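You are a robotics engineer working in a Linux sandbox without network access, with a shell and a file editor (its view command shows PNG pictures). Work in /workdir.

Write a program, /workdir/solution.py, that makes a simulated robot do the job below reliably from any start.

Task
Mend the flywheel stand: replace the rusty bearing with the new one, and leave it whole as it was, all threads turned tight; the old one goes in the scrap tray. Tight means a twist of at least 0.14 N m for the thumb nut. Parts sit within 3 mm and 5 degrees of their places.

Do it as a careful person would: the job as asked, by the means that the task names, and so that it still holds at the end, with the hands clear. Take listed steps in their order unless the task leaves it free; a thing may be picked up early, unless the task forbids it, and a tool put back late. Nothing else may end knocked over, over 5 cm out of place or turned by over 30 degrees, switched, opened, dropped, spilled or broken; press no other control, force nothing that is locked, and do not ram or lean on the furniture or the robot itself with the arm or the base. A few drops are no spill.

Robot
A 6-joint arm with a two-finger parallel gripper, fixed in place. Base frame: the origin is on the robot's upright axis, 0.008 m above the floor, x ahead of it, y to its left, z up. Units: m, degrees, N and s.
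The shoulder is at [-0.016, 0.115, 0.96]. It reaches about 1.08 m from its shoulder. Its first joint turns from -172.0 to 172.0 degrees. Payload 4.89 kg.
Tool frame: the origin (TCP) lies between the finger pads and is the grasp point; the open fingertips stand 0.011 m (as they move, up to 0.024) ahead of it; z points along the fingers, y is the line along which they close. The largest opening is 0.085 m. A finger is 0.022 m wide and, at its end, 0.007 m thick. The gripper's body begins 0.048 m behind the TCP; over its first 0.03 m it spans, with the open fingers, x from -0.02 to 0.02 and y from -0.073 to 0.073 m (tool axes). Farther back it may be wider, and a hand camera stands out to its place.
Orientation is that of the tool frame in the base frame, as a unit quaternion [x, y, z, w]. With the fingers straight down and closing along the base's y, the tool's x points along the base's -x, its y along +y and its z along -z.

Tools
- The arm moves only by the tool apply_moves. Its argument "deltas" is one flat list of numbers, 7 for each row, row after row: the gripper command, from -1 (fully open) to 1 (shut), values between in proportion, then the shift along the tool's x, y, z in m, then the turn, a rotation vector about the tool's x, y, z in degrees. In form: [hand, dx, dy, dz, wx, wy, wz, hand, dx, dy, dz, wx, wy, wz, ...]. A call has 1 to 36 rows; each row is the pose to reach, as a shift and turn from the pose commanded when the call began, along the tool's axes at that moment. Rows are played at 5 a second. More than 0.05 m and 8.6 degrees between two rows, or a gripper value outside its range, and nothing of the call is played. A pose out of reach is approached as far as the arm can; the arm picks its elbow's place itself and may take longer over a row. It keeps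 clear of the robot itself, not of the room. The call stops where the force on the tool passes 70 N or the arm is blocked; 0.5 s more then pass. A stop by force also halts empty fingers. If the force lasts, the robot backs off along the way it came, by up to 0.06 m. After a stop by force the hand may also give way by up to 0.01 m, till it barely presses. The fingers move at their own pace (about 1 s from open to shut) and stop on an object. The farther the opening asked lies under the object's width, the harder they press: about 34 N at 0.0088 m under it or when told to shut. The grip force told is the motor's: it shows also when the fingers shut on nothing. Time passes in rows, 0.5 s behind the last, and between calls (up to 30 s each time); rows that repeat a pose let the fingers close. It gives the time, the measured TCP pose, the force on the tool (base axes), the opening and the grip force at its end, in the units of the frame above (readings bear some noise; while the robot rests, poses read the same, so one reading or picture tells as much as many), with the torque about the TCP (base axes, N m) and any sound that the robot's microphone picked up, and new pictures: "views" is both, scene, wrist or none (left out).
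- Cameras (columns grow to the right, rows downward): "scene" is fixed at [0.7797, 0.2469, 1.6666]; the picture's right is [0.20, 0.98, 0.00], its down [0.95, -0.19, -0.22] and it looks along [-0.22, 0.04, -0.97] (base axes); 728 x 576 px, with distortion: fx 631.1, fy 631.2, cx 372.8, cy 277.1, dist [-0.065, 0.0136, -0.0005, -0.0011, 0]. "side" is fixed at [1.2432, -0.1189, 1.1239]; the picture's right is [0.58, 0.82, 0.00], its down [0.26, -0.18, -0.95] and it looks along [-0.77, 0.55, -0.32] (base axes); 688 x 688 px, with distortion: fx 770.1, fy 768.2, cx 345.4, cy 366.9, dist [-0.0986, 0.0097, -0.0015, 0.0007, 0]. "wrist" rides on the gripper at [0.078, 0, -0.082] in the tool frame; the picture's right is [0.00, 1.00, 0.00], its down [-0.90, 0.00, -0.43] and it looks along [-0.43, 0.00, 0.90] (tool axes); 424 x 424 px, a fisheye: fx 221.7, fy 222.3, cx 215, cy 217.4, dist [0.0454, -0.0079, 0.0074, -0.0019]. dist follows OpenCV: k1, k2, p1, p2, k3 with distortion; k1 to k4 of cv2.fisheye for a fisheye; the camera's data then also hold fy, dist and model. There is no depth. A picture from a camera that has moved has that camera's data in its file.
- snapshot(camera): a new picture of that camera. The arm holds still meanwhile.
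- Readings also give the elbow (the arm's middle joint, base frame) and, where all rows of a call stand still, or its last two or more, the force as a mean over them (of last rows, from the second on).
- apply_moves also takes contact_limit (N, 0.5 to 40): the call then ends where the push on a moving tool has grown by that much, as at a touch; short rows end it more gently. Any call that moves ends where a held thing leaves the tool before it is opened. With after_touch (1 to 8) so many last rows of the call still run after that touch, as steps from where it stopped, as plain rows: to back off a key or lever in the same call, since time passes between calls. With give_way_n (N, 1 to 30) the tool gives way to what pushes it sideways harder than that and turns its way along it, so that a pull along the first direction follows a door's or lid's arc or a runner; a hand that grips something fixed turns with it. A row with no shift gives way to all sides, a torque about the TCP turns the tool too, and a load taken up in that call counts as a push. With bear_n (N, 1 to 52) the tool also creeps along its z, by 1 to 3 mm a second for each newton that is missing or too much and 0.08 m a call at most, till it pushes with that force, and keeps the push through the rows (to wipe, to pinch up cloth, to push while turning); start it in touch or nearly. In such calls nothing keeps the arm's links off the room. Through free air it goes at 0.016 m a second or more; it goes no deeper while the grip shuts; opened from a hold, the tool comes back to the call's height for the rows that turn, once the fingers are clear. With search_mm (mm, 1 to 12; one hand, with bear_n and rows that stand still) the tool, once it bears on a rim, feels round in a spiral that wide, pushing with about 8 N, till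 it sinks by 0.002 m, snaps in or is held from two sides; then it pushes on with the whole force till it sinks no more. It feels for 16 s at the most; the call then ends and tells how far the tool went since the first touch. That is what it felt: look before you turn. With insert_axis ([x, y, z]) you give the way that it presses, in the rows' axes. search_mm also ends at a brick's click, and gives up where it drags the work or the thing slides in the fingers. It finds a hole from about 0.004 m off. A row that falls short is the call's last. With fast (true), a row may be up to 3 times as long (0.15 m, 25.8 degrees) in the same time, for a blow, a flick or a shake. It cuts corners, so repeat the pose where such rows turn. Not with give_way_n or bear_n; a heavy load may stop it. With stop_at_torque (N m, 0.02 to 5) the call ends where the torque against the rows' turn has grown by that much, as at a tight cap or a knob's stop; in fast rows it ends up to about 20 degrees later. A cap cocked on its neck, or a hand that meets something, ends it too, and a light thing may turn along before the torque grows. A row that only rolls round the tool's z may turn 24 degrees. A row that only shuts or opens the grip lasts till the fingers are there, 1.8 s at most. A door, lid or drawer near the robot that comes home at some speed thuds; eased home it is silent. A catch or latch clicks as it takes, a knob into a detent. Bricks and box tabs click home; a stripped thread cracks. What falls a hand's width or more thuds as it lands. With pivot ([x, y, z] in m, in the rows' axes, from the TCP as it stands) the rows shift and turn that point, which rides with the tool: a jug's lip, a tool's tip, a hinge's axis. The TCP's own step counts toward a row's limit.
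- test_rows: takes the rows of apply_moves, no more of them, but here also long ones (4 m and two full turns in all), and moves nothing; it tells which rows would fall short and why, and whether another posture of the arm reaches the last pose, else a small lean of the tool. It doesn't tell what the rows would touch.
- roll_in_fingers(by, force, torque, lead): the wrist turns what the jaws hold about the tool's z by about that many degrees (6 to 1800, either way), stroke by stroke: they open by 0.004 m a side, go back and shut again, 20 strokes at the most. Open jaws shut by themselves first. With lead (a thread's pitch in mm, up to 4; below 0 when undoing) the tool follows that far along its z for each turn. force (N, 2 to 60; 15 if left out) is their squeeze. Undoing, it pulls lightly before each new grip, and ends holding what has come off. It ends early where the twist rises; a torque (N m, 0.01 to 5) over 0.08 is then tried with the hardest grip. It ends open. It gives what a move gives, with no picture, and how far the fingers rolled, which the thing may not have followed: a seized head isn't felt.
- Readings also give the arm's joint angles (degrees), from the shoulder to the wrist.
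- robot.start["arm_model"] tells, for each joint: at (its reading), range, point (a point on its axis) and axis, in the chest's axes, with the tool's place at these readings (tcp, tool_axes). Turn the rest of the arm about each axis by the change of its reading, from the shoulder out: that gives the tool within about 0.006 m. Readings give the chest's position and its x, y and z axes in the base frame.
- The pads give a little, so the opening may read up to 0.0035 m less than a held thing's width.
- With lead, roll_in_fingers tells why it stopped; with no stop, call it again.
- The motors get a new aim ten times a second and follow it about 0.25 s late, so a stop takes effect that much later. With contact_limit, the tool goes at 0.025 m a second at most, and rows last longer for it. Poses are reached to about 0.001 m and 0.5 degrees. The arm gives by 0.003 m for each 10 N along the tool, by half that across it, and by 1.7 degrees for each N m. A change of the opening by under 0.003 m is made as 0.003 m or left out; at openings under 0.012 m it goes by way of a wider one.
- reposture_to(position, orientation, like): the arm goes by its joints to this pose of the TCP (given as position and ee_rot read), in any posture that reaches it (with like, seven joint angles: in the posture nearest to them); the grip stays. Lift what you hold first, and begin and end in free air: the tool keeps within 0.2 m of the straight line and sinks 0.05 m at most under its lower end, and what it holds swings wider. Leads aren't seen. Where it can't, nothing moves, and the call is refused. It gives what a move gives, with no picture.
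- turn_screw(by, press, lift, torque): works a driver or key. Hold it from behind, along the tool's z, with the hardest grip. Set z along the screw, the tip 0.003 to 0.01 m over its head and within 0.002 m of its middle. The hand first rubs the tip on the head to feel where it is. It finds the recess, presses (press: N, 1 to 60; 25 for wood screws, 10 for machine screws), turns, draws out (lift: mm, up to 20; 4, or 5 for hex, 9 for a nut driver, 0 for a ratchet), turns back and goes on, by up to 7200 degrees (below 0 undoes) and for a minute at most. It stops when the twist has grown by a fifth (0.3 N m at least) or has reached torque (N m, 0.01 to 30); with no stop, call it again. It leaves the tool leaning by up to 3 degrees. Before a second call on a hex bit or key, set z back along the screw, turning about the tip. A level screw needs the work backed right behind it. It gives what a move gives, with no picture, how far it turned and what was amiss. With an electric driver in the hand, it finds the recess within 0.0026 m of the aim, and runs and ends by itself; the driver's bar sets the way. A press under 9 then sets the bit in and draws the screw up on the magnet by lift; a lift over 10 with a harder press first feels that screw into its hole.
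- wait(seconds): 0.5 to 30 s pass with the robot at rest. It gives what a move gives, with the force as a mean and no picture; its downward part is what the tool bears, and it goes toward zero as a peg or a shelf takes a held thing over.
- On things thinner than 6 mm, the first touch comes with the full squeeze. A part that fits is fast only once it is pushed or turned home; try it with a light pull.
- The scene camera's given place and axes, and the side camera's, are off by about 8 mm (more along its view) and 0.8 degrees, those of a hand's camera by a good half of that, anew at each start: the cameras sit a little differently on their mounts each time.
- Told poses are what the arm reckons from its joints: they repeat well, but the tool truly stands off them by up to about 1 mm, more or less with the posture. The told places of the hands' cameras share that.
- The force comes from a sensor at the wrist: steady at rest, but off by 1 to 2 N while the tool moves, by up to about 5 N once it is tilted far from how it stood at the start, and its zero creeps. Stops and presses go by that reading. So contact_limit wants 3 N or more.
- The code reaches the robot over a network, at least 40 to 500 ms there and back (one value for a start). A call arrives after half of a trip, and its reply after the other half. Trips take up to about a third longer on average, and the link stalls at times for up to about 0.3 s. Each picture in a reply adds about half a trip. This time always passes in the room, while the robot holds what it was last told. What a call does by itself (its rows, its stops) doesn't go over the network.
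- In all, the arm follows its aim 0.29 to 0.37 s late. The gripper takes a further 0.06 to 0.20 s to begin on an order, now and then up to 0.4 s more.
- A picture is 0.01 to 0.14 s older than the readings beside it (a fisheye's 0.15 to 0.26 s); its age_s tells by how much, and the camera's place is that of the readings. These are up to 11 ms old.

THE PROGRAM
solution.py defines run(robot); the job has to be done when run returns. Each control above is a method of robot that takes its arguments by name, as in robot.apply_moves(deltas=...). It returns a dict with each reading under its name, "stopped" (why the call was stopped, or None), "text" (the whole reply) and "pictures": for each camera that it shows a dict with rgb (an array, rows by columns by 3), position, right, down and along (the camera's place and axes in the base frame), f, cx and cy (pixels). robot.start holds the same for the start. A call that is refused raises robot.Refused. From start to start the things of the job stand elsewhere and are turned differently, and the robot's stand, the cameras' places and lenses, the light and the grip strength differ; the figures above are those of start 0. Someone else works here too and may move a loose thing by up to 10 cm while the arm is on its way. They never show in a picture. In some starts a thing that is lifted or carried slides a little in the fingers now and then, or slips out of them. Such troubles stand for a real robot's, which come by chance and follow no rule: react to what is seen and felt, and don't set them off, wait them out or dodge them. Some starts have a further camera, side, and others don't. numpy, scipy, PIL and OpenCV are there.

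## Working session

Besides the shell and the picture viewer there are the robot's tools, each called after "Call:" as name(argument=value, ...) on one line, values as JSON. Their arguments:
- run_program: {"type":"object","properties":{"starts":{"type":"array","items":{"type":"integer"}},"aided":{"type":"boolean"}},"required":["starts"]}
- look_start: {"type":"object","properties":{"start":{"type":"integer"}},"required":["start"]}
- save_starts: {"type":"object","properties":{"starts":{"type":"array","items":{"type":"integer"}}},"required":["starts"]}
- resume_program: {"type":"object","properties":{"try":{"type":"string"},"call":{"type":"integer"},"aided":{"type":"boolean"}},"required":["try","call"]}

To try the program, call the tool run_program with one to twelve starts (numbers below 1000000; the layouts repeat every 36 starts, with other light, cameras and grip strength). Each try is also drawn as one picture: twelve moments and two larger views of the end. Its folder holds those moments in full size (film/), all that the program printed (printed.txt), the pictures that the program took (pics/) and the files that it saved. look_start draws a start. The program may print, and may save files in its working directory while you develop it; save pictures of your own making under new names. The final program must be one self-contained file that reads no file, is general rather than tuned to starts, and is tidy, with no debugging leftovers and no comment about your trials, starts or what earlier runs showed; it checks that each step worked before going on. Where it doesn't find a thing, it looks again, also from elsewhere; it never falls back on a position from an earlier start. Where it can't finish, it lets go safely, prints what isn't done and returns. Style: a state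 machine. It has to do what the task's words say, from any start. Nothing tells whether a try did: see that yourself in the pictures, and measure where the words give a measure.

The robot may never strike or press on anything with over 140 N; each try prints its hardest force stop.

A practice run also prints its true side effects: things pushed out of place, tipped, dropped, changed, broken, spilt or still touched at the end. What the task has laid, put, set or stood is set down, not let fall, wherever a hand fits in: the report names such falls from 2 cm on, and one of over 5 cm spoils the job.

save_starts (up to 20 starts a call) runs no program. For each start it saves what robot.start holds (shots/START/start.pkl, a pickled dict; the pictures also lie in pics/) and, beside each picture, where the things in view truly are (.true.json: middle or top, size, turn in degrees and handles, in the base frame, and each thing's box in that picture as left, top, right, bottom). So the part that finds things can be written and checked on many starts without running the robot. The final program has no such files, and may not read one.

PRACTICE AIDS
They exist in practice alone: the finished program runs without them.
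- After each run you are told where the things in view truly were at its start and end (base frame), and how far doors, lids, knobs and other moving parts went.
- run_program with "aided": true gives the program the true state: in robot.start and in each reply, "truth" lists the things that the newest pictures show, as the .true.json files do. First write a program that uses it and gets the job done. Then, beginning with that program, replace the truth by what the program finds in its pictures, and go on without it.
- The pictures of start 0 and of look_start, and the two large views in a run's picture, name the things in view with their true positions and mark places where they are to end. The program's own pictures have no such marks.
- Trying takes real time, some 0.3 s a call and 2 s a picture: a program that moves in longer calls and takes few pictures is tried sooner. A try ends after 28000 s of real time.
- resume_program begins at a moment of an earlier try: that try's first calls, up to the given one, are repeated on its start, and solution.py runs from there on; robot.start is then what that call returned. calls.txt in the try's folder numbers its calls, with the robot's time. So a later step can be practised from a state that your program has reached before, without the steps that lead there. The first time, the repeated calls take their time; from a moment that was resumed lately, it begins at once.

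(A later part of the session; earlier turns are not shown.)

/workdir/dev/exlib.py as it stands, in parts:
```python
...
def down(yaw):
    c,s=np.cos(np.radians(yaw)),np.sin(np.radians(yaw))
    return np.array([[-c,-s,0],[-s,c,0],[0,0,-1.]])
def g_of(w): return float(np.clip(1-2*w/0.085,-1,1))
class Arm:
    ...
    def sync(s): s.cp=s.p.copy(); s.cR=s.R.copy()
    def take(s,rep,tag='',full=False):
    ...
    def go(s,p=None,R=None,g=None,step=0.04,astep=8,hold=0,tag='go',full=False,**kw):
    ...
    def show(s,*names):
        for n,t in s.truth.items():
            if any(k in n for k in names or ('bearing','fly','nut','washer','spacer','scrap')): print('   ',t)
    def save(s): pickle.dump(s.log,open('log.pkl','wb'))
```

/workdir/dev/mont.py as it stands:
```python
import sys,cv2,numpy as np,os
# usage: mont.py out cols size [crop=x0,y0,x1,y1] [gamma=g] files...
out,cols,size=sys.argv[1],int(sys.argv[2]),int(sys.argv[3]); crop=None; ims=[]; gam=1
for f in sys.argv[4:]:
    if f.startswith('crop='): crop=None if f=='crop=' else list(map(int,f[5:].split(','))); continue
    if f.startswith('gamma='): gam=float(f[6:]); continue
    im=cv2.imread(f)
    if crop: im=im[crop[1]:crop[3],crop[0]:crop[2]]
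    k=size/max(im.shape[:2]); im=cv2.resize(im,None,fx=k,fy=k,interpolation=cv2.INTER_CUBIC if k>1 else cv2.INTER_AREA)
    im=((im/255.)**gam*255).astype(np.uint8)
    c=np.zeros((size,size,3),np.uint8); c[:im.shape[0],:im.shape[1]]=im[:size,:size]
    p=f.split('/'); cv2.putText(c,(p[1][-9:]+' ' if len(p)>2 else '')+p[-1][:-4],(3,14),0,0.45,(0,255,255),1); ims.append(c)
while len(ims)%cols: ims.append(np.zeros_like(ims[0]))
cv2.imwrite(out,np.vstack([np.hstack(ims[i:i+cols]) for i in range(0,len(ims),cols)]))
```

View /workdir/v/a.jpg

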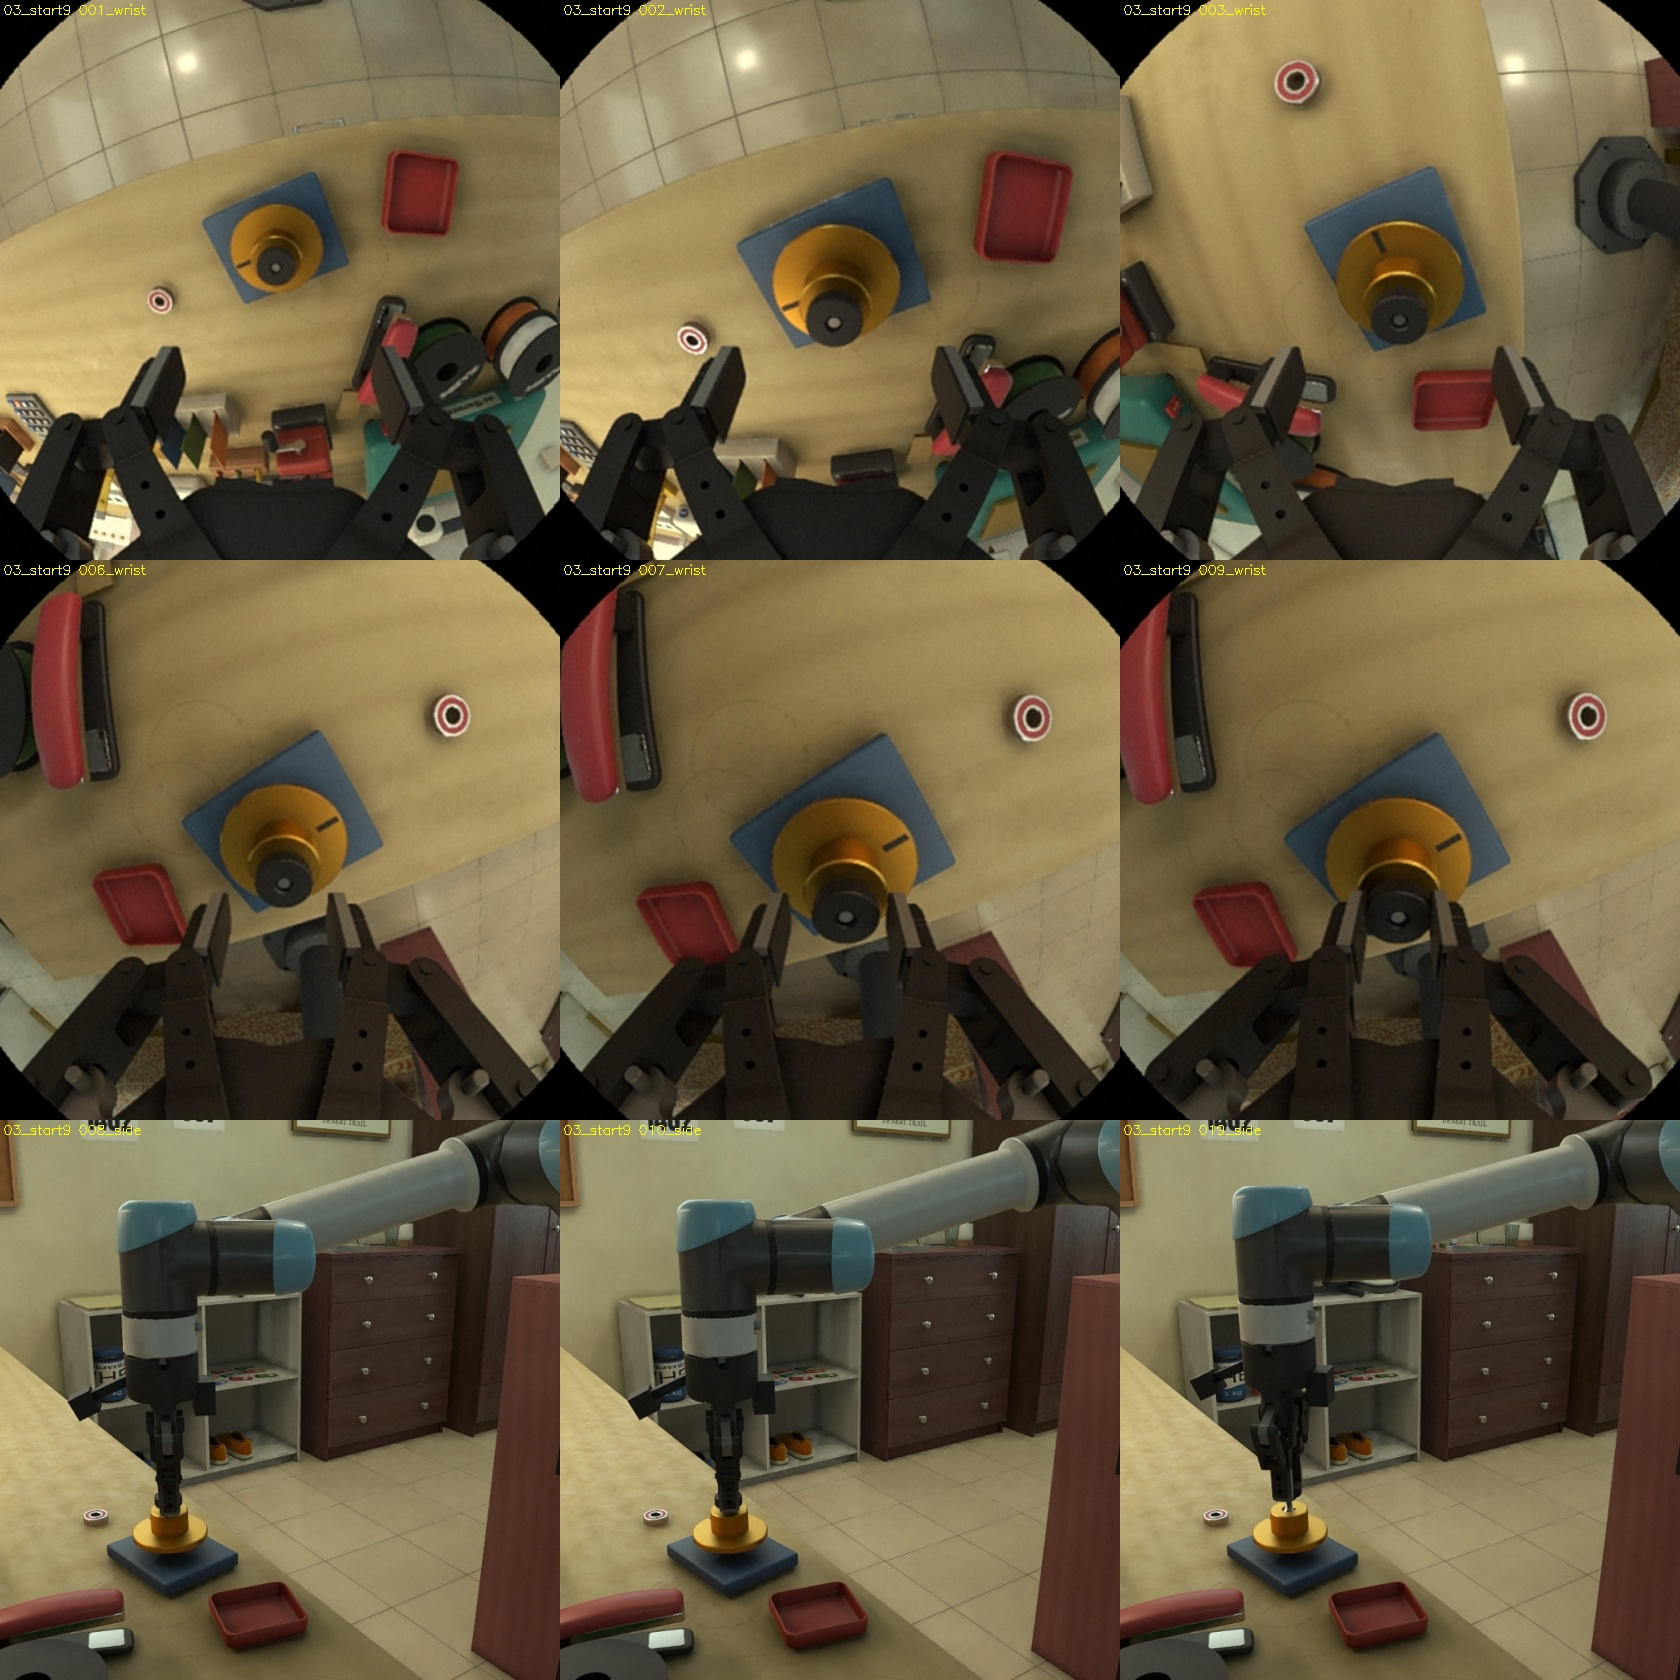

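```bash
cd /workdir; cat >> dev/exlib.py <<'E'
def yaw_of(R): return np.degrees(np.arctan2(-R[1,0],-R[0,0]))
def goj(a,p,j6,**kw):
    """move to p upright with the last joint near j6"""
    p=np.array(p,float)
    j1=np.degrees(np.arctan2(p[1],p[0]-0.06)-np.arcsin(0.134/np.hypot(p[1],p[0]-0.06)))
    y=j1-j6
    ja=a.rep['joint angles'] if 'joint angles' in a.rep else [r for t,r in a.log if 'joint angles' in r][-1]['joint angles']
    y0=ja[0]-ja[-1]
    if abs(y-y0)>150: a.go((a.cp+p)/2,down((y+y0)/2))
    return a.go(p,down(y),**kw)
def fine(a,p,n=3,**kw):
    p=np.array(p,float)
    for i in range(n):
        e=p-a.p
        if np.linalg.norm(e[:2])<0.0003: break
        a.go(a.cp+e,tag='fine')
E
cat > dev/e2.py <<'E'
def run(robot):
    a=Arm.__new__(Arm); a.r=robot; a.g=1; a.truth={}; a.log=[]
    a.take(robot.start); a.take(robot.wait(seconds=0.5),'wait'); a.sync()
    c=np.array([0.316,0.783]); zt=0.766
    a.go(a.cp+[0,0,0.03],views='wrist')
    goj(a,[*c,0.92],0,views='wrist')
    goj(a,[0.45,0.72,0.92],0,views='wrist')
    goj(a,[0.45,0.72,zt+0.045],0,views='wrist')
    a.go([0.45,0.72,zt+0.02],contact_limit=4,step=0.002,views='wrist',full=True); a.show('nut')
    a.go(g=g_of(0.05),hold=2,views='wrist'); a.show('nut')
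    a.go([0.45,0.72,0.88],views='wrist'); a.show('nut')
    goj(a,[*c,0.88],0,g=-1,views='wrist'); a.show()
    a.take(robot.snapshot(camera='side'),'snap'); a.show()
    fine(a,[*c,0.88])
    a.go(a.cp+[0,0,-0.03],views='wrist')
    a.save()
E
cat dev/exlib.py dev/e2.py > solution.py
```

```text
(no output)
```

Call:
resume_program(try="003_start9", call=15, aided=true)

```text
start 9: the program ran to its end; ended at 234 s after 12 calls; force stops 0; side effects: none; picture: runs/004_start9/film.png
truly, at the start (base frame, m): flywheel stand base middle [0.316, 0.783, 0.807], turned 1.0 degrees; new bearing middle [0.469, 0.796, 0.771], turned -78.0 degrees; brass flywheel middle [0.316, 0.783, 0.817], turned 1.0 degrees; thumb nut middle [0.316, 0.783, 0.843], turned 1.0 degrees; scrap top [0.163, 0.789, 0.77], turned -23.0 degrees; scrap tray middle [0.163, 0.789, 0.776], turned -23.0 degrees
truly, at the end (base frame, m): flywheel stand base middle [0.316, 0.783, 0.807], turned 1.0 degrees; new bearing middle [0.469, 0.796, 0.771], turned -78.0 degrees; brass flywheel middle [0.316, 0.783, 0.817], turned 1.0 degrees; thumb nut middle [0.449, 0.721, 0.774], turned 173.0 degrees; scrap top [0.163, 0.789, 0.77], turned -23.0 degrees; scrap tray middle [0.163, 0.789, 0.776], turned -23.0 degrees; stapler arm middle [0.252, 0.96, 0.805], turned to -0.0 degrees (shut 0.0, open 9.0); stapler middle [0.252, 0.958, 0.781], turned 60.0 degrees; pencil sharpener crank middle [0.407, 1.007, 0.836], turned to 0.0 degrees (shut 0.0, open 360.0); expired gym card middle [0.486, 0.988, 0.813], turned 80.0 degrees; filament spool middle [0.175, 1.012, 0.786], turned 30.0 degrees; plywood offcut middle [0.313, 1.049, 0.769], turned 65.0 degrees; expired bus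 card middle [0.522, 0.982, 0.813], turned 80.0 degrees; card rack middle [0.52, 0.982, 0.781], turned -10.0 degrees; expired library card middle [0.554, 0.977, 0.813], turned 80.0 degrees; filament printer switch middle [0.27, 1.093, 0.8], turned to -11.0 degrees (shut -11.0, open 11.0)
truly, parts that move: stapler arm turns from 0 (shut) to 9 (open) degrees: -0 at the start, -0 to -0 on the way, -0 at the end; pencil sharpener crank turns from 0 (shut) to 360 (open) degrees: 0 at the start, 0 to 0 on the way, 0 at the end; pencil clamp slides from 0 (shut) to 20 (open) mm: 20 at the start, 20 to 20 on the way, 20 at the end; filament printer switch turns from -11 (shut) to 11 (open) degrees: -11 at the start, -11 to -11 on the way, -11 at the end; filament printer start button slides from 0 (shut) to 2 (open) mm: -0 at the start, -0 to -0 on the way, -0 at the end
': 173.0, 'tilt': 1, 'foot_top_z': [0.766, 0.782]}
go t 230.3 p [0.4504 0.7205 0.7954] yaw 52.5 z [ 0.0054 -0.0018] F [0.0, 0.2, 0.5] T [-0.02, 0.01, 0.03] w 0.0495 0.1 None j6 -0.3
    {'name': 'thumb nut', 'centre': [0.449, 0.721, 0.774], 'size': [0.03, 0.03, 0.016], 'yaw': 173.0, 'tilt': 0, 'foot_top_z': [0.766, 0.782]}
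go t 231.7 p [0.4506 0.7197 0.8803] yaw 52.5 z [ 0.0072 -0.0009] F [-0.7, 0.0, 0.3] T [0.01, -0.1, 0.01] w 0.0495 0.0 None j6 -0.4
    {'name': 'thumb nut', 'centre': [0.449, 0.721, 0.774], 'size': [0.03, 0.03, 0.016], 'yaw': 173.0, 'tilt': 0, 'foot_top_z': [0.766, 0.782]}
go t 233.4 p [0.316  0.7828 0.8804] yaw 62.4 z [-0.0038  0.0024] F [0.0, 0.2, 0.2] T [-0.01, 0.0, 0.01] w 0.0851 0.1 None j6 0.1
    {'name': 'flywheel stand base', 'centre': [0.316, 0.783, 0.807], 'size': [0.12, 0.1, 0.082], 'yaw': 1.0, 'tilt': 0, 'foot_top_z': [0.766, 0.848]}
    {'name': 'new bearing', 'centre': [0.469, 0.796, 0.771], 'size': [0.032, 0.032, 0.01], 'yaw': -78.0, 'tilt': 0, 'foot_top_z': [0.766, 0.776]}
    {'name': 'brass flywheel', 'centre': [0.316, 0.783, 0.817], 'size': [0.084, 0.084, 0.034], 'yaw': 1.0, 'tilt': 0, 'foot_top_z': [0.8, 0.834]}
    {'name': 'thumb nut', 'centre': [0.449, 0.721, 0.774], 'size': [0.03, 0.03, 0.016], 'yaw': 173.0, 'tilt': 0, 'foot_top_z': [0.766, 0.782]}
    {'name': 'scrap', 'top': [0.163, 0.789, 0.77], 'size': [0.069, 0.077], 'yaw': -23.0}
    {'name': 'scrap tray', 'centre': [0.163, 0.789, 0.776], 'size': [0.075, 0.082, 0.019], 'yaw': -23.0, 'tilt': 0, 'foot_top_z': [0.766, 0.785]}
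    {'name': 'flywheel stand base', 'centre': [0.316, 0.783, 0.807], 'size': [0.12, 0.1, 0.082], 'yaw': 1.0, 'tilt': 0, 'foot_top_z': [0.766, 0.848]}
    {'name': 'new bearing', 'centre': [0.469, 0.796, 0.771], 'size': [0.032, 0.032, 0.01], 'yaw': -78.0, 'tilt': 0, 'foot_top_z': [0.766, 0.776]}
    {'name': 'brass flywheel', 'centre': [0.316, 0.783, 0.817], 'size': [0.084, 0.084, 0.034], 'yaw': 1.0, 'tilt': 0, 'foot_top_z': [0.8, 0.834]}
    {'name': 'thumb nut', 'centre': [0.449, 0.721, 0.774], 'size': [0.03, 0.03, 0.016], 'yaw': 173.0, 'tilt': 0, 'foot_top_z': [0.766, 0.782]}
    {'name': 'scrap', 'top': [0.163, 0.789, 0.77], 'size': [0.069, 0.077], 'yaw': -23.0}
    {'name': 'scrap tray', 'centre': [0.163, 0.789, 0.776], 'size': [0.075, 0.082, 0.019], 'yaw': -23.0, 'tilt': 0, 'foot_top_z': [0.766, 0.785]}
go t 234.4 p [0.3162 0.7829 0.8506] yaw 62.3 z [-0.0065  0.0031] F [-0.4, -0.1, 0.5] T [0.03, -0.06, 0.02] w 0.0851 0.0 None j6 0.1
```

```bash
cd /workdir; R=runs/004_start9; grep -v '^chest\|^elbow' $R/printed.txt | cut -c1-200 | head -20; ls $R/pics/*.png;  python3 dev/mont.py v/a.jpg 4 480 crop=110,130,320,340 $(ls $R/pics/*wrist.png | tail -10) crop=130,420,290,580 $(ls $R/pics/*side.png | tail -1) runs/003_start9/pics/010_side.png
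```

```text
 t 215.5 p [0.3171 0.7823 0.8761] yaw -141.8 z [ 0.0052 -0.0151] F [-0.1, -0.1, 0.0] T [0.02, 0.0, 0.01] w 0.0297 37.2 None j6 -155.6
wait t 216.6 p [0.3171 0.7823 0.8761] yaw -141.8 z [ 0.0052 -0.0151] F [0.1, 0.1, -0.1] T [-0.01, 0.01, 0.0] w 0.0297 36.5 None j6 -155.6
go t 217.5 p [0.3172 0.7822 0.9058] yaw -141.8 z [ 0.004  -0.0177] F [-0.1, 0.4, 0.2] T [-0.04, -0.02, 0.01] w 0.0297 36.9 None j6 -155.6
go t 220.2 p [0.3165 0.7826 0.9132] yaw 140.6 z [-0.0039 -0.005 ] F [0.0, 0.0, -0.3] T [0.0, 0.0, 0.01] w 0.0297 36.8 None j6 -78.1
go t 222.9 p [0.3165 0.7833 0.9203] yaw 62.9 z [-0.0038  0.0024] F [0.0, -0.2, 0.1] T [0.05, 0.0, 0.0] w 0.0297 37.2 None j6 -0.4
go t 224.4 p [0.4507 0.7208 0.9204] yaw 52.5 z [ 0.0027 -0.0009] F [-0.4, -0.1, 0.2] T [0.02, -0.06, 0.01] w 0.0297 36.8 None j6 -0.3
go t 225.8 p [0.4504 0.7208 0.811 ] yaw 52.5 z [ 0.0054 -0.0018] F [-0.1, -0.2, 0.3] T [0.04, -0.02, 0.02] w 0.0297 36.8 None j6 -0.3
## go clock: 228.6
position: [0.4504, 0.7205, 0.7954]
ee_rot: [-0.442, 0.897, -0.002, 0.002]
force: [0.1, 0.4, 1.1]
torque: [-0.03, 0.0, 0.03]
gripper_width: 0.0297
grasp_force: 36.0
joint angles: [52.2, 55.7, 0.0, 58.7, 114.5, 90.3, -0.3]
joints allow a turn about the tool's z of: [170.0, -170.0]
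stopped in row 11: the force on the tool changed by as much as was asked; the commanded pose now lies on the row's line, as far along as the tool got ['stopped', 'text', 'clock', 'position', 'ee_rot',
    {'name': 'thumb nut', 'centre': [0.449, 0.721, 0.774], 'size': [0.03, 0.03, 0.016], 'yaw': 173.0, 'tilt': 1, 'foot_top_z': [0.766, 0.782]}
go t 230.3 p [0.4504 0.7205 0.7954] yaw 52.5 z [ 0.0054 -0.0018] F [0.0, 0.2, 0.5] T [-0.02, 0.01, 0.03] w 0.0495 0.1 None j6 -0.3
    {'name': 'thumb nut', 'centre': [0.449, 0.721, 0.774], 'size': [0.03, 0.03, 0.016], 'yaw': 173.0, 'tilt': 0, 'foot_top_z': [0.766, 0.782]}
runs/004_start9/pics/021_side.png
runs/004_start9/pics/023_wrist.png
runs/004_start9/pics/025_wrist.png
runs/004_start9/pics/026_wrist.png
runs/004_start9/pics/027_wrist.png
runs/004_start9/pics/028_wrist.png
runs/004_start9/pics/030_wrist.png
runs/004_start9/pics/031_wrist.png
runs/004_start9/pics/032_wrist.png
runs/004_start9/pics/033_side.png
runs/004_start9/pics/034_wrist.png
```

View /workdir/v/a.jpg

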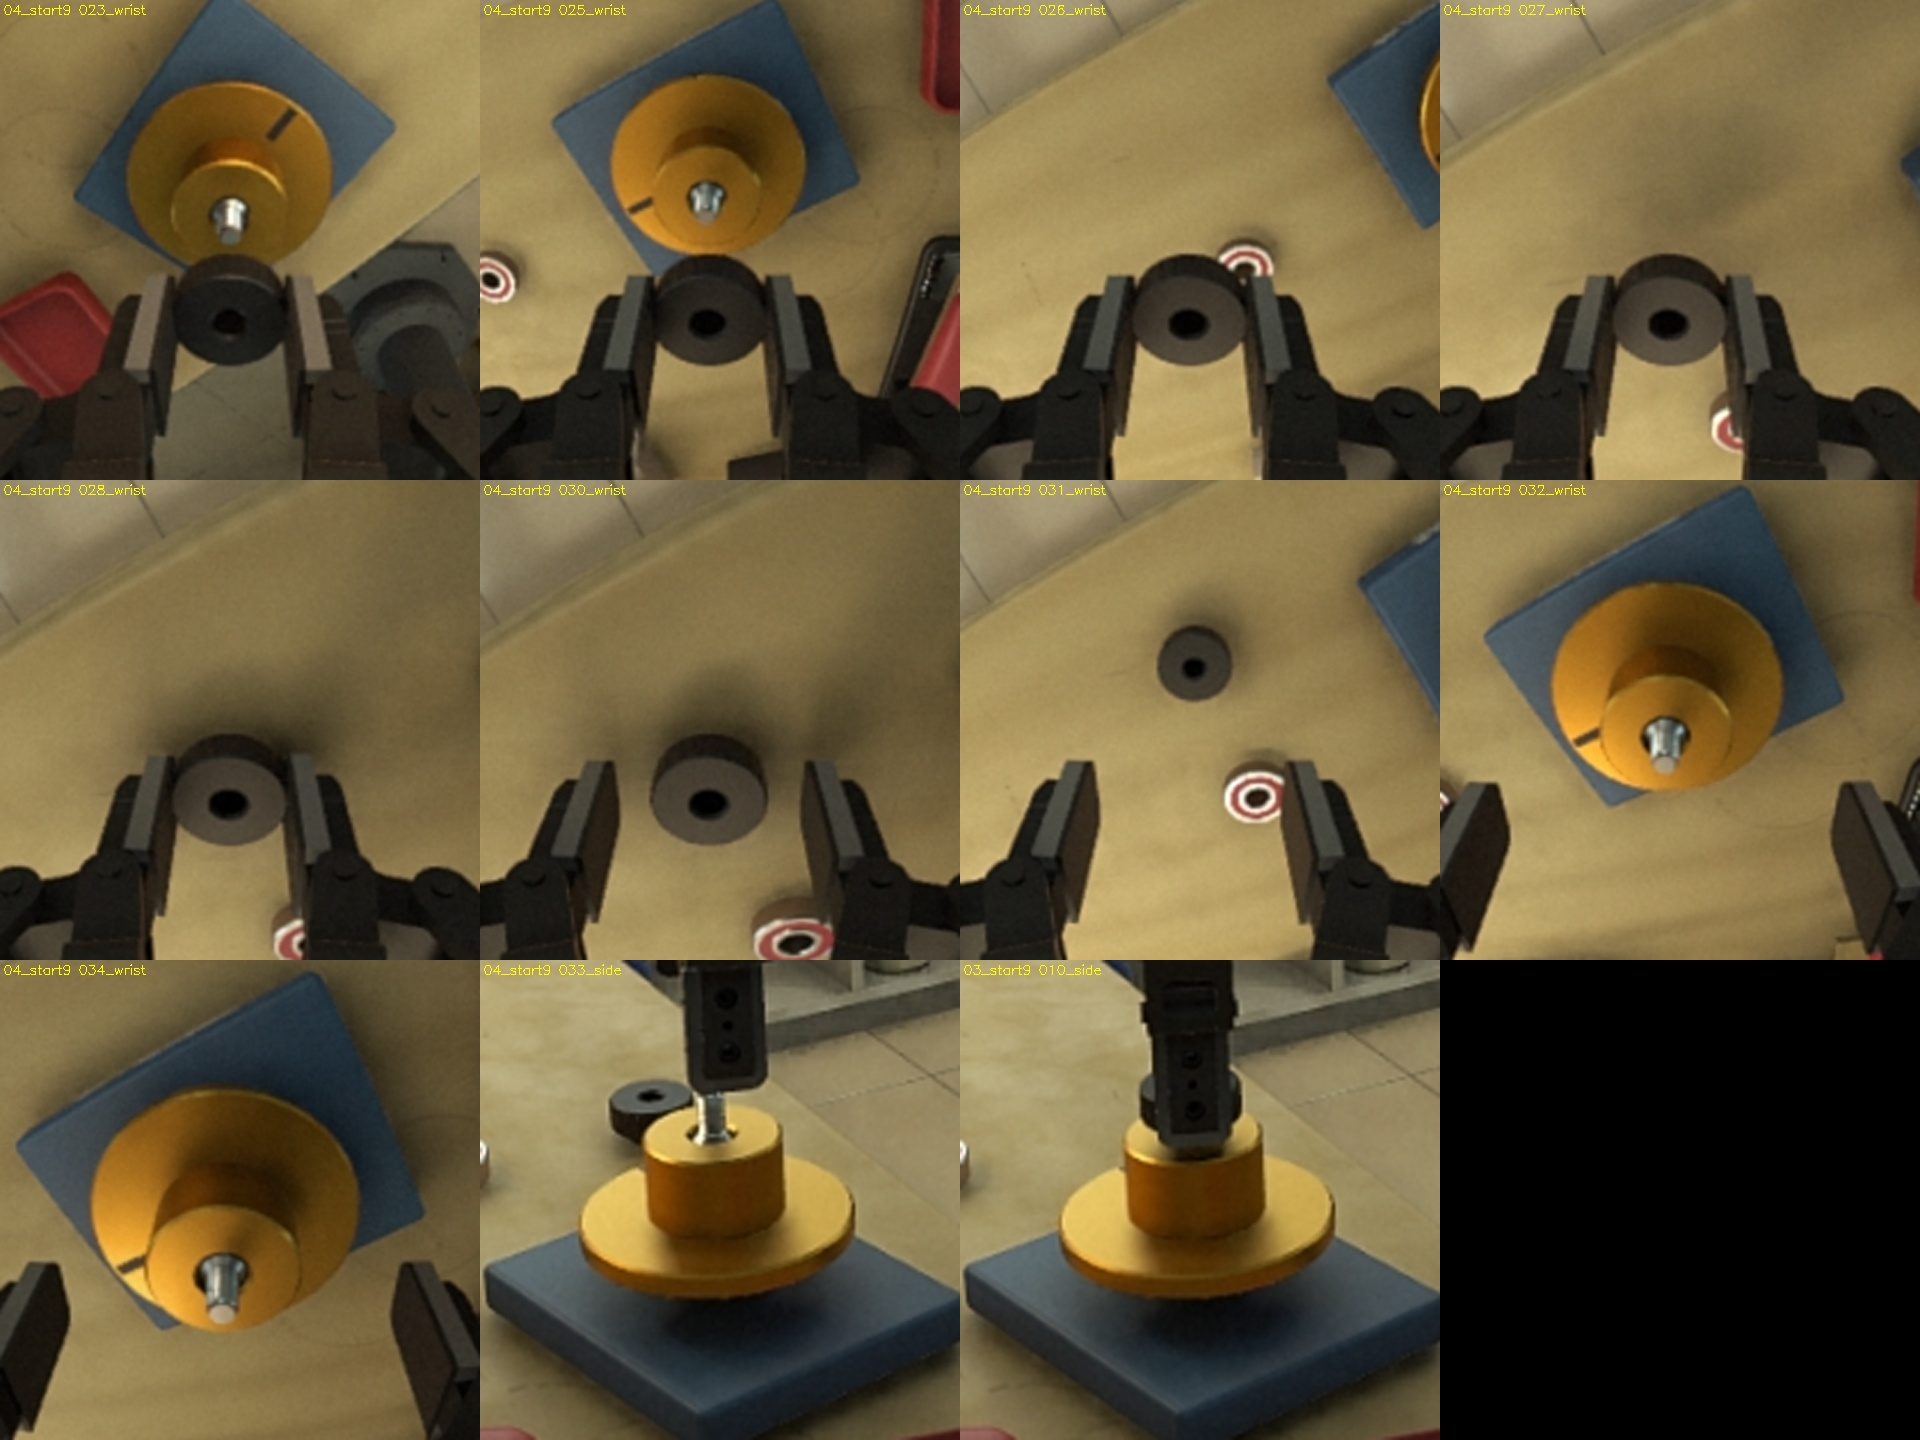

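```bash
cd /workdir; cat > dev/e3.py <<'E'
def run(robot):
    a=Arm.__new__(Arm); a.r=robot; a.g=-1; a.truth={}; a.log=[]
    a.take(robot.start); a.take(robot.wait(seconds=0.5),'wait'); a.sync()
    print(robot.test_rows(deltas=[-1,-0.5,0,0,0,0,0]))
    print(robot.test_rows(deltas=[-1,0,0,0,0,0,0]))
    c=np.array([0.3165,0.7828]); zt=0.766
    goj(a,[*c,0.85],0,g=g_of(0.06))
    a.go([*c,0.836],contact_limit=5,views='wrist')
    a.go(g=1,hold=4,views='wrist')
    a.go(a.cp+[0,0,0.01],step=0.002,hold=3,views='wrist'); print(a.rep['mean force']); a.show('fly','bearing')
    a.go(a.cp+[0,0,0.05],step=0.004,hold=3,views='wrist'); print(a.rep['mean force'])
    a.take(robot.snapshot(camera='side'),'snap'); a.show()
    goj(a,[0.56,0.74,0.896],0,views='both'); a.show()
    a.take(robot.snapshot(camera='side'),'snap')
    a.go([0.56,0.74,0.812])
    a.go([0.56,0.74,0.79],contact_limit=5,step=0.002,views='wrist'); a.show('brass')
    a.go(g=g_of(0.07),hold=2,views='wrist'); a.show('brass')
    a.go([0.56,0.74,0.88],views='wrist')
    goj(a,[*c,0.88],0,g=-1,views='wrist'); a.show()
    a.go(a.cp+[0,0,-0.03],views='wrist')
    a.go(a.cp+[0,0,-0.025],views='wrist')
    a.show('')
    a.save()
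E
cat dev/exlib.py dev/e3.py > solution.py; cat runs/004_start9/calls.txt | tail -3
```

```text
25 233.4 s apply_moves
26 233.5 s snapshot
27 234.4 s apply_moves
```

Call:
resume_program(try="004_start9", call=27, aided=true)

```text
start 9: the program ran to its end; ended at 260 s after 18 calls; force stops 0; side effects: none; picture: runs/005_start9/film.png
truly, at the start (base frame, m): flywheel stand base middle [0.316, 0.783, 0.807], turned 1.0 degrees; new bearing middle [0.469, 0.796, 0.771], turned -78.0 degrees; brass flywheel middle [0.316, 0.783, 0.817], turned 1.0 degrees; thumb nut middle [0.316, 0.783, 0.843], turned 1.0 degrees; scrap top [0.163, 0.789, 0.77], turned -23.0 degrees; scrap tray middle [0.163, 0.789, 0.776], turned -23.0 degrees
truly, at the end (base frame, m): flywheel stand base middle [0.316, 0.783, 0.807], turned 1.0 degrees; new bearing middle [0.469, 0.796, 0.771], turned -78.0 degrees; brass flywheel middle [0.559, 0.742, 0.783], turned -15.0 degrees; thumb nut middle [0.449, 0.721, 0.774], turned 173.0 degrees; rusty bearing middle [0.316, 0.783, 0.803], turned 1.0 degrees; scrap top [0.163, 0.789, 0.77], turned -23.0 degrees; scrap tray middle [0.163, 0.789, 0.776], turned -23.0 degrees; stapler arm middle [0.252, 0.96, 0.805], turned to -0.0 degrees (shut 0.0, open 9.0); stapler middle [0.252, 0.958, 0.781], turned 60.0 degrees; pencil sharpener crank middle [0.407, 1.007, 0.836], turned to 0.0 degrees (shut 0.0, open 360.0); expired gym card middle [0.486, 0.988, 0.813], turned 80.0 degrees; filament spool middle [0.175, 1.012, 0.786], turned 30.0 degrees; expired bus card middle [0.522, 0.982, 0.813], turned 80.0 degrees; card rack middle [0.52, 0.982, 0.781], turned -10.0 degrees; expired library card middle [0.554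, 0.977, 0.813], turned 80.0 degrees; filament printer switch middle [0.27, 1.093, 0.8], turned to -11.0 degrees (shut -11.0, open 11.0)
truly, parts that move: stapler arm turns from 0 (shut) to 9 (open) degrees: -0 at the start, -0 to -0 on the way, -0 at the end; pencil sharpener crank turns from 0 (shut) to 360 (open) degrees: 0 at the start, 0 to 0 on the way, 0 at the end; filament printer switch turns from -11 (shut) to 11 (open) degrees: -11 at the start, -11 to -11 on the way, -11 at the end; battery test button slides from 0 (shut) to 2 (open) mm: -0 at the start, -0 to -0 on the way, -0 at the end; pencil clamp slides from 0 (shut) to 20 (open) mm: 20 at the start, 20 to 20 on the way, 20 at the end
 60.0, 'tilt': 0, 'foot_top_z': [0.766, 0.797]}
    {'name': 'pencil sharpener crank', 'centre': [0.407, 1.007, 0.836], 'handles': [[0.416, 0.997, 0.836]], 'moves': 'turns', 'axis': [0.17, 0.98, 0.0], 'pivot': [0.386, 1.03, 0.836], 'now': 0.0, 'shut_open': [0.0, 360.0]}
    {'name': 'expired gym card', 'centre': [0.486, 0.988, 0.813], 'size': [0.053, 0.002, 0.084], 'yaw': 80.0, 'tilt': 2, 'foot_top_z': [0.771, 0.855]}
    {'name': 'filament spool', 'centre': [0.175, 1.012, 0.786], 'size': [0.119, 0.119, 0.04], 'yaw': 30.0, 'tilt': 0, 'foot_top_z': [0.766, 0.806]}
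    {'name': 'plywood offcut', 'centre': [0.313, 1.049, 0.769], 'size': [0.062, 0.031, 0.006], 'yaw': 65.0, 'tilt': 0, 'foot_top_z': [0.766, 0.772]}
    {'name': 'expired bus card', 'centre': [0.522, 0.982, 0.813], 'size': [0.053, 0.002, 0.084], 'yaw': 80.0, 'tilt': 2, 'foot_top_z': [0.771, 0.855]}
    {'name': 'card rack', 'centre': [0.52, 0.982, 0.781], 'size': [0.099, 0.069, 0.03], 'yaw': -10.0, 'tilt': 0, 'foot_top_z': [0.766, 0.796]}
    {'name': 'expired library card', 'centre': [0.554, 0.977, 0.813], 'size': [0.053, 0.002, 0.084], 'yaw': 80.0, 'tilt': 2, 'foot_top_z': [0.771, 0.855]}
    {'name': 'filament printer switch', 'centre': [0.27, 1.093, 0.8], 'handles': [[0.27, 1.09, 0.799]], 'moves': 'turns', 'axis': [-0.98, 0.17, 0.0], 'pivot': [0.271, 1.095, 0.8], 'now': -11.0, 'shut_open': [-11.0, 11.0]}
    {'name': 'rusty bearing', 'centre': [0.316, 0.783, 0.803], 'size': [0.032, 0.032, 0.01], 'yaw': 1.0, 'tilt': 0, 'foot_top_z': [0.798, 0.808]}
    {'name': 'finisher medal', 'centre': [0.662, 1.059, 0.768], 'size': [0.057, 0.064, 0.004], 'yaw': -100.0, 'tilt': 180, 'foot_top_z': [0.766, 0.77]}
    {'name': 'battery test button', 'centre': [0.769, 0.956, 0.787], 'handles': [[0.769, 0.956, 0.789]], 'moves': 'slides', 'axis': [0.0, 0.0, -1.0], 'now': -0.0, 'shut_open': [0.0, 0.002]}
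    {'name': 'pencil clamp', 'centre': [0.426, 1.06, 0.874], 'handles': [[0.429, 1.059, 0.886]], 'moves': 'slides', 'axis': [0.98, -0.17, 0.0], 'now': 0.02, 'shut_open': [0.0, 0.02]}
    {'name': 'battery tester', 'centre': [0.778, 1.004, 0.796], 'size': [0.063, 0.126, 0.06], 'yaw': -10.0, 'tilt': 0, 'foot_top_z': [0.766, 0.826]}
    {'name': 'pencil', 'centre': [0.517, 1.107, 0.852], 'size': [0.007, 0.008, 0.157], 'yaw': -10.0, 'tilt': 3, 'foot_top_z': [0.774, 0.931]}
    {'name': 'pencil block', 'centre': [0.521, 1.104, 0.786], 'size': [0.098, 0.035, 0.039], 'yaw': -10.0, 'tilt': 0, 'foot_top_z': [0.766, 0.805]}
```

```bash
cd /workdir; R=runs/005_start9; grep -v "^chest\|^elbow\|scrap\|stand base\|new bear\|thumb" $R/printed.txt | cut -c1-420 | head -32;  python3 dev/mont.py v/a.jpg 4 480 crop=110,130,320,340 $(ls $R/pics/*wrist.png | tail -10) crop=130,400,310,580 $(ls $R/pics/*side.png | tail -2)
```

```text
 t 234.4 p [0.3161 0.7827 0.8504] yaw 62.3 z [-0.0065  0.0031] F [-0.4, -0.1, 0.5] T [0.03, -0.06, 0.02] w 0.0851 0.1 None j6 0.1
wait t 235.5 p [0.3161 0.7828 0.8503] yaw 62.3 z [-0.0065  0.0031] F [0.0, -0.1, 0.8] T [0.03, 0.0, 0.02] w 0.0851 0.0 None j6 0.1
go t 237.2 p [0.3171 0.7832 0.8506] yaw 62.8 z [ 0.0021 -0.0034] F [-0.4, 0.2, 0.6] T [-0.01, -0.05, 0.02] w 0.0605 0.0 None j6 -0.2
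go t 238.4 p [0.3169 0.7831 0.836 ] yaw 62.8 z [ 0.0021 -0.0034] F [-0.5, -0.1, 1.2] T [0.02, -0.07, 0.02] w 0.0605 0.1 None j6 -0.2
go t 240.8 p [0.3172 0.7829 0.8362] yaw 62.7 z [ 0.0038 -0.0024] F [2.2, 0.7, 0.9] T [0.01, -0.07, 0.01] w 0.0416 36.9 None j6 -0.2
go t 243.3 p [0.3168 0.783  0.8444] yaw 62.7 z [ 0.0048 -0.0041] F [0.5, -0.4, -5.6] T [0.04, 0.02, 0.01] w 0.0416 36.5 None j6 -0.2
[1.21, -0.47, -5.98]
    {'name': 'brass flywheel', 'centre': [0.316, 0.783, 0.825], 'size': [0.084, 0.084, 0.034], 'yaw': 1.0, 'tilt': 0, 'foot_top_z': [0.808, 0.842]}
go t 247.2 p [0.3166 0.7837 0.8961] yaw 62.7 z [ 0.0048 -0.0041] F [-0.1, -0.2, -5.8] T [0.04, -0.01, 0.0] w 0.0416 36.8 None j6 -0.1
[-0.02, -0.26, -5.7]
    {'name': 'brass flywheel', 'centre': [0.315, 0.783, 0.877], 'size': [0.084, 0.084, 0.034], 'yaw': 1.0, 'tilt': 0, 'foot_top_z': [0.86, 0.894]}
    {'name': 'rusty bearing', 'centre': [0.316, 0.783, 0.803], 'size': [0.032, 0.032, 0.01], 'yaw': 1.0, 'tilt': 0, 'foot_top_z': [0.798, 0.808]}
go t 249.5 p [0.56   0.7401 0.8962] yaw 47.4 z [ 0.0042 -0.0047] F [0.3, -0.6, -5.7] T [0.09, 0.01, 0.01] w 0.0416 37.2 None j6 0.0
    {'name': 'brass flywheel', 'centre': [0.559, 0.741, 0.877], 'size': [0.084, 0.084, 0.034], 'yaw': -15.0, 'tilt': 0, 'foot_top_z': [0.86, 0.894]}
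    {'name': 'rusty bearing', 'centre': [0.316, 0.783, 0.803], 'size': [0.032, 0.032, 0.01], 'yaw': 1.0, 'tilt': 0, 'foot_top_z': [0.798, 0.808]}
go t 251.0 p [0.5608 0.7411 0.813 ] yaw 47.4 z [-0.001  -0.0026] F [0.2, -0.4, -4.5] T [0.06, 0.04, 0.01] w 0.0416 36.5 None j6 0.0
go t 253.3 p [0.5606 0.741  0.8022] yaw 47.4 z [-0.0002 -0.0045] F [-0.5, -1.2, -1.4] T [0.1, 0.04, 0.06] w 0.0416 36.6 stopped in row 9: the force on the tool changed by as much as was asked; the commanded pose now lies on the row's line, as far along as the tool got j6 0.0
    {'name': 'brass flywheel', 'centre': [0.559, 0.741, 0.783], 'size': [0.084, 0.084, 0.034], 'yaw': -15.0, 'tilt': 0, 'foot_top_z': [0.766, 0.8]}
go t 255.3 p [0.5606 0.7411 0.8022] yaw 47.4 z [-0.0002 -0.0045] F [-0.3, -0.2, 0.3] T [0.04, -0.04, 0.01] w 0.07 0.0 None j6 0.0
    {'name': 'brass flywheel', 'centre': [0.559, 0.742, 0.783], 'size': [0.084, 0.084, 0.034], 'yaw': -15.0, 'tilt': 0, 'foot_top_z': [0.766, 0.8]}
go t 256.4 p [0.56   0.7394 0.8796] yaw 47.4 z [-0.0002 -0.0045] F [-0.2, 0.1, -0.1] T [0.01, -0.03, 0.0] w 0.07 0.0 None j6 -0.1
go t 258.5 p [0.3157 0.782  0.8795] yaw 62.6 z [0.0045 0.0004] F [0.3, -0.2, 0.1] T [0.03, 0.06, 0.01] w 0.0851 0.1 None j6 0.0
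    {'name': 'brass flywheel', 'centre': [0.559, 0.742, 0.783], 'size': [0.084, 0.084, 0.034], 'yaw': -15.0, 'tilt': 0, 'foot_top_z': [0.766, 0.8]}
    {'name': 'rusty bearing', 'centre': [0.316, 0.783, 0.803], 'size': [0.032, 0.032, 0.01], 'yaw': 1.0, 'tilt': 0, 'foot_top_z': [0.798, 0.808]}
go t 259.5 p [0.316  0.7821 0.8499] yaw 62.6 z [0.0017 0.001 ] F [0.0, -0.4, 0.6] T [0.06, 0.0, 0.03] w 0.0851 0.0 None j6 0.0
go t 260.4 p [0.3158 0.7823 0.825 ] yaw 62.6 z [0.0017 0.001 ] F [-0.1, 0.0, 0.7] T [0.01, -0.01, 0.02] w 0.0851 0.0 None j6 0.0
    {'name': 'brass flywheel', 'centre': [0.559, 0.742, 0.783], 'size': [0.084, 0.084, 0.034], 'yaw': -15.0, 'tilt': 0, 'foot_top_z': [0.766, 0.8]}
    {'name': 'stapler arm', 'centre': [0.252, 0.96, 0.805], 'handles': [[0.233, 0.925, 0.82]], 'moves': 'turns', 'axis': [0.87, -0.5, 0.0], 'pivot': [0.28, 1.008, 0.789], 'now': -0.0, 'shut_open': [0.0, 9.0]}
    {'name': 'stapler', 'centre': [0.252, 0.958, 0.781], 'size': [0.144, 0.037, 0.031], 'yaw': 60.0, 'tilt': 0, 'foot_top_z': [0.766, 0.797]}
    {'name': 'pencil sharpener crank', 'centre': [0.407, 1.007, 0.836], 'handles': [[0.416, 0.997, 0.836]], 'moves': 'turns', 'axis': [0.17, 0.98, 0.0], 'pivot': [0.386, 1.03, 0.836], 'now': 0.0, 'shut_open': [0.0, 360.0]}
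    {'name': 'expired gym card', 'centre': [0.486, 0.988, 0.813], 'size': [0.053, 0.002, 0.084], 'yaw': 80.0, 'tilt': 2, 'foot_top_z': [0.771, 0.855]}
    {'name': 'filament spool', 'centre': [0.175, 1.012, 0.786], 'size': [0.119, 0.119, 0.04], 'yaw': 30.0, 'tilt': 0, 'foot_top_z': [0.766, 0.806]}
```

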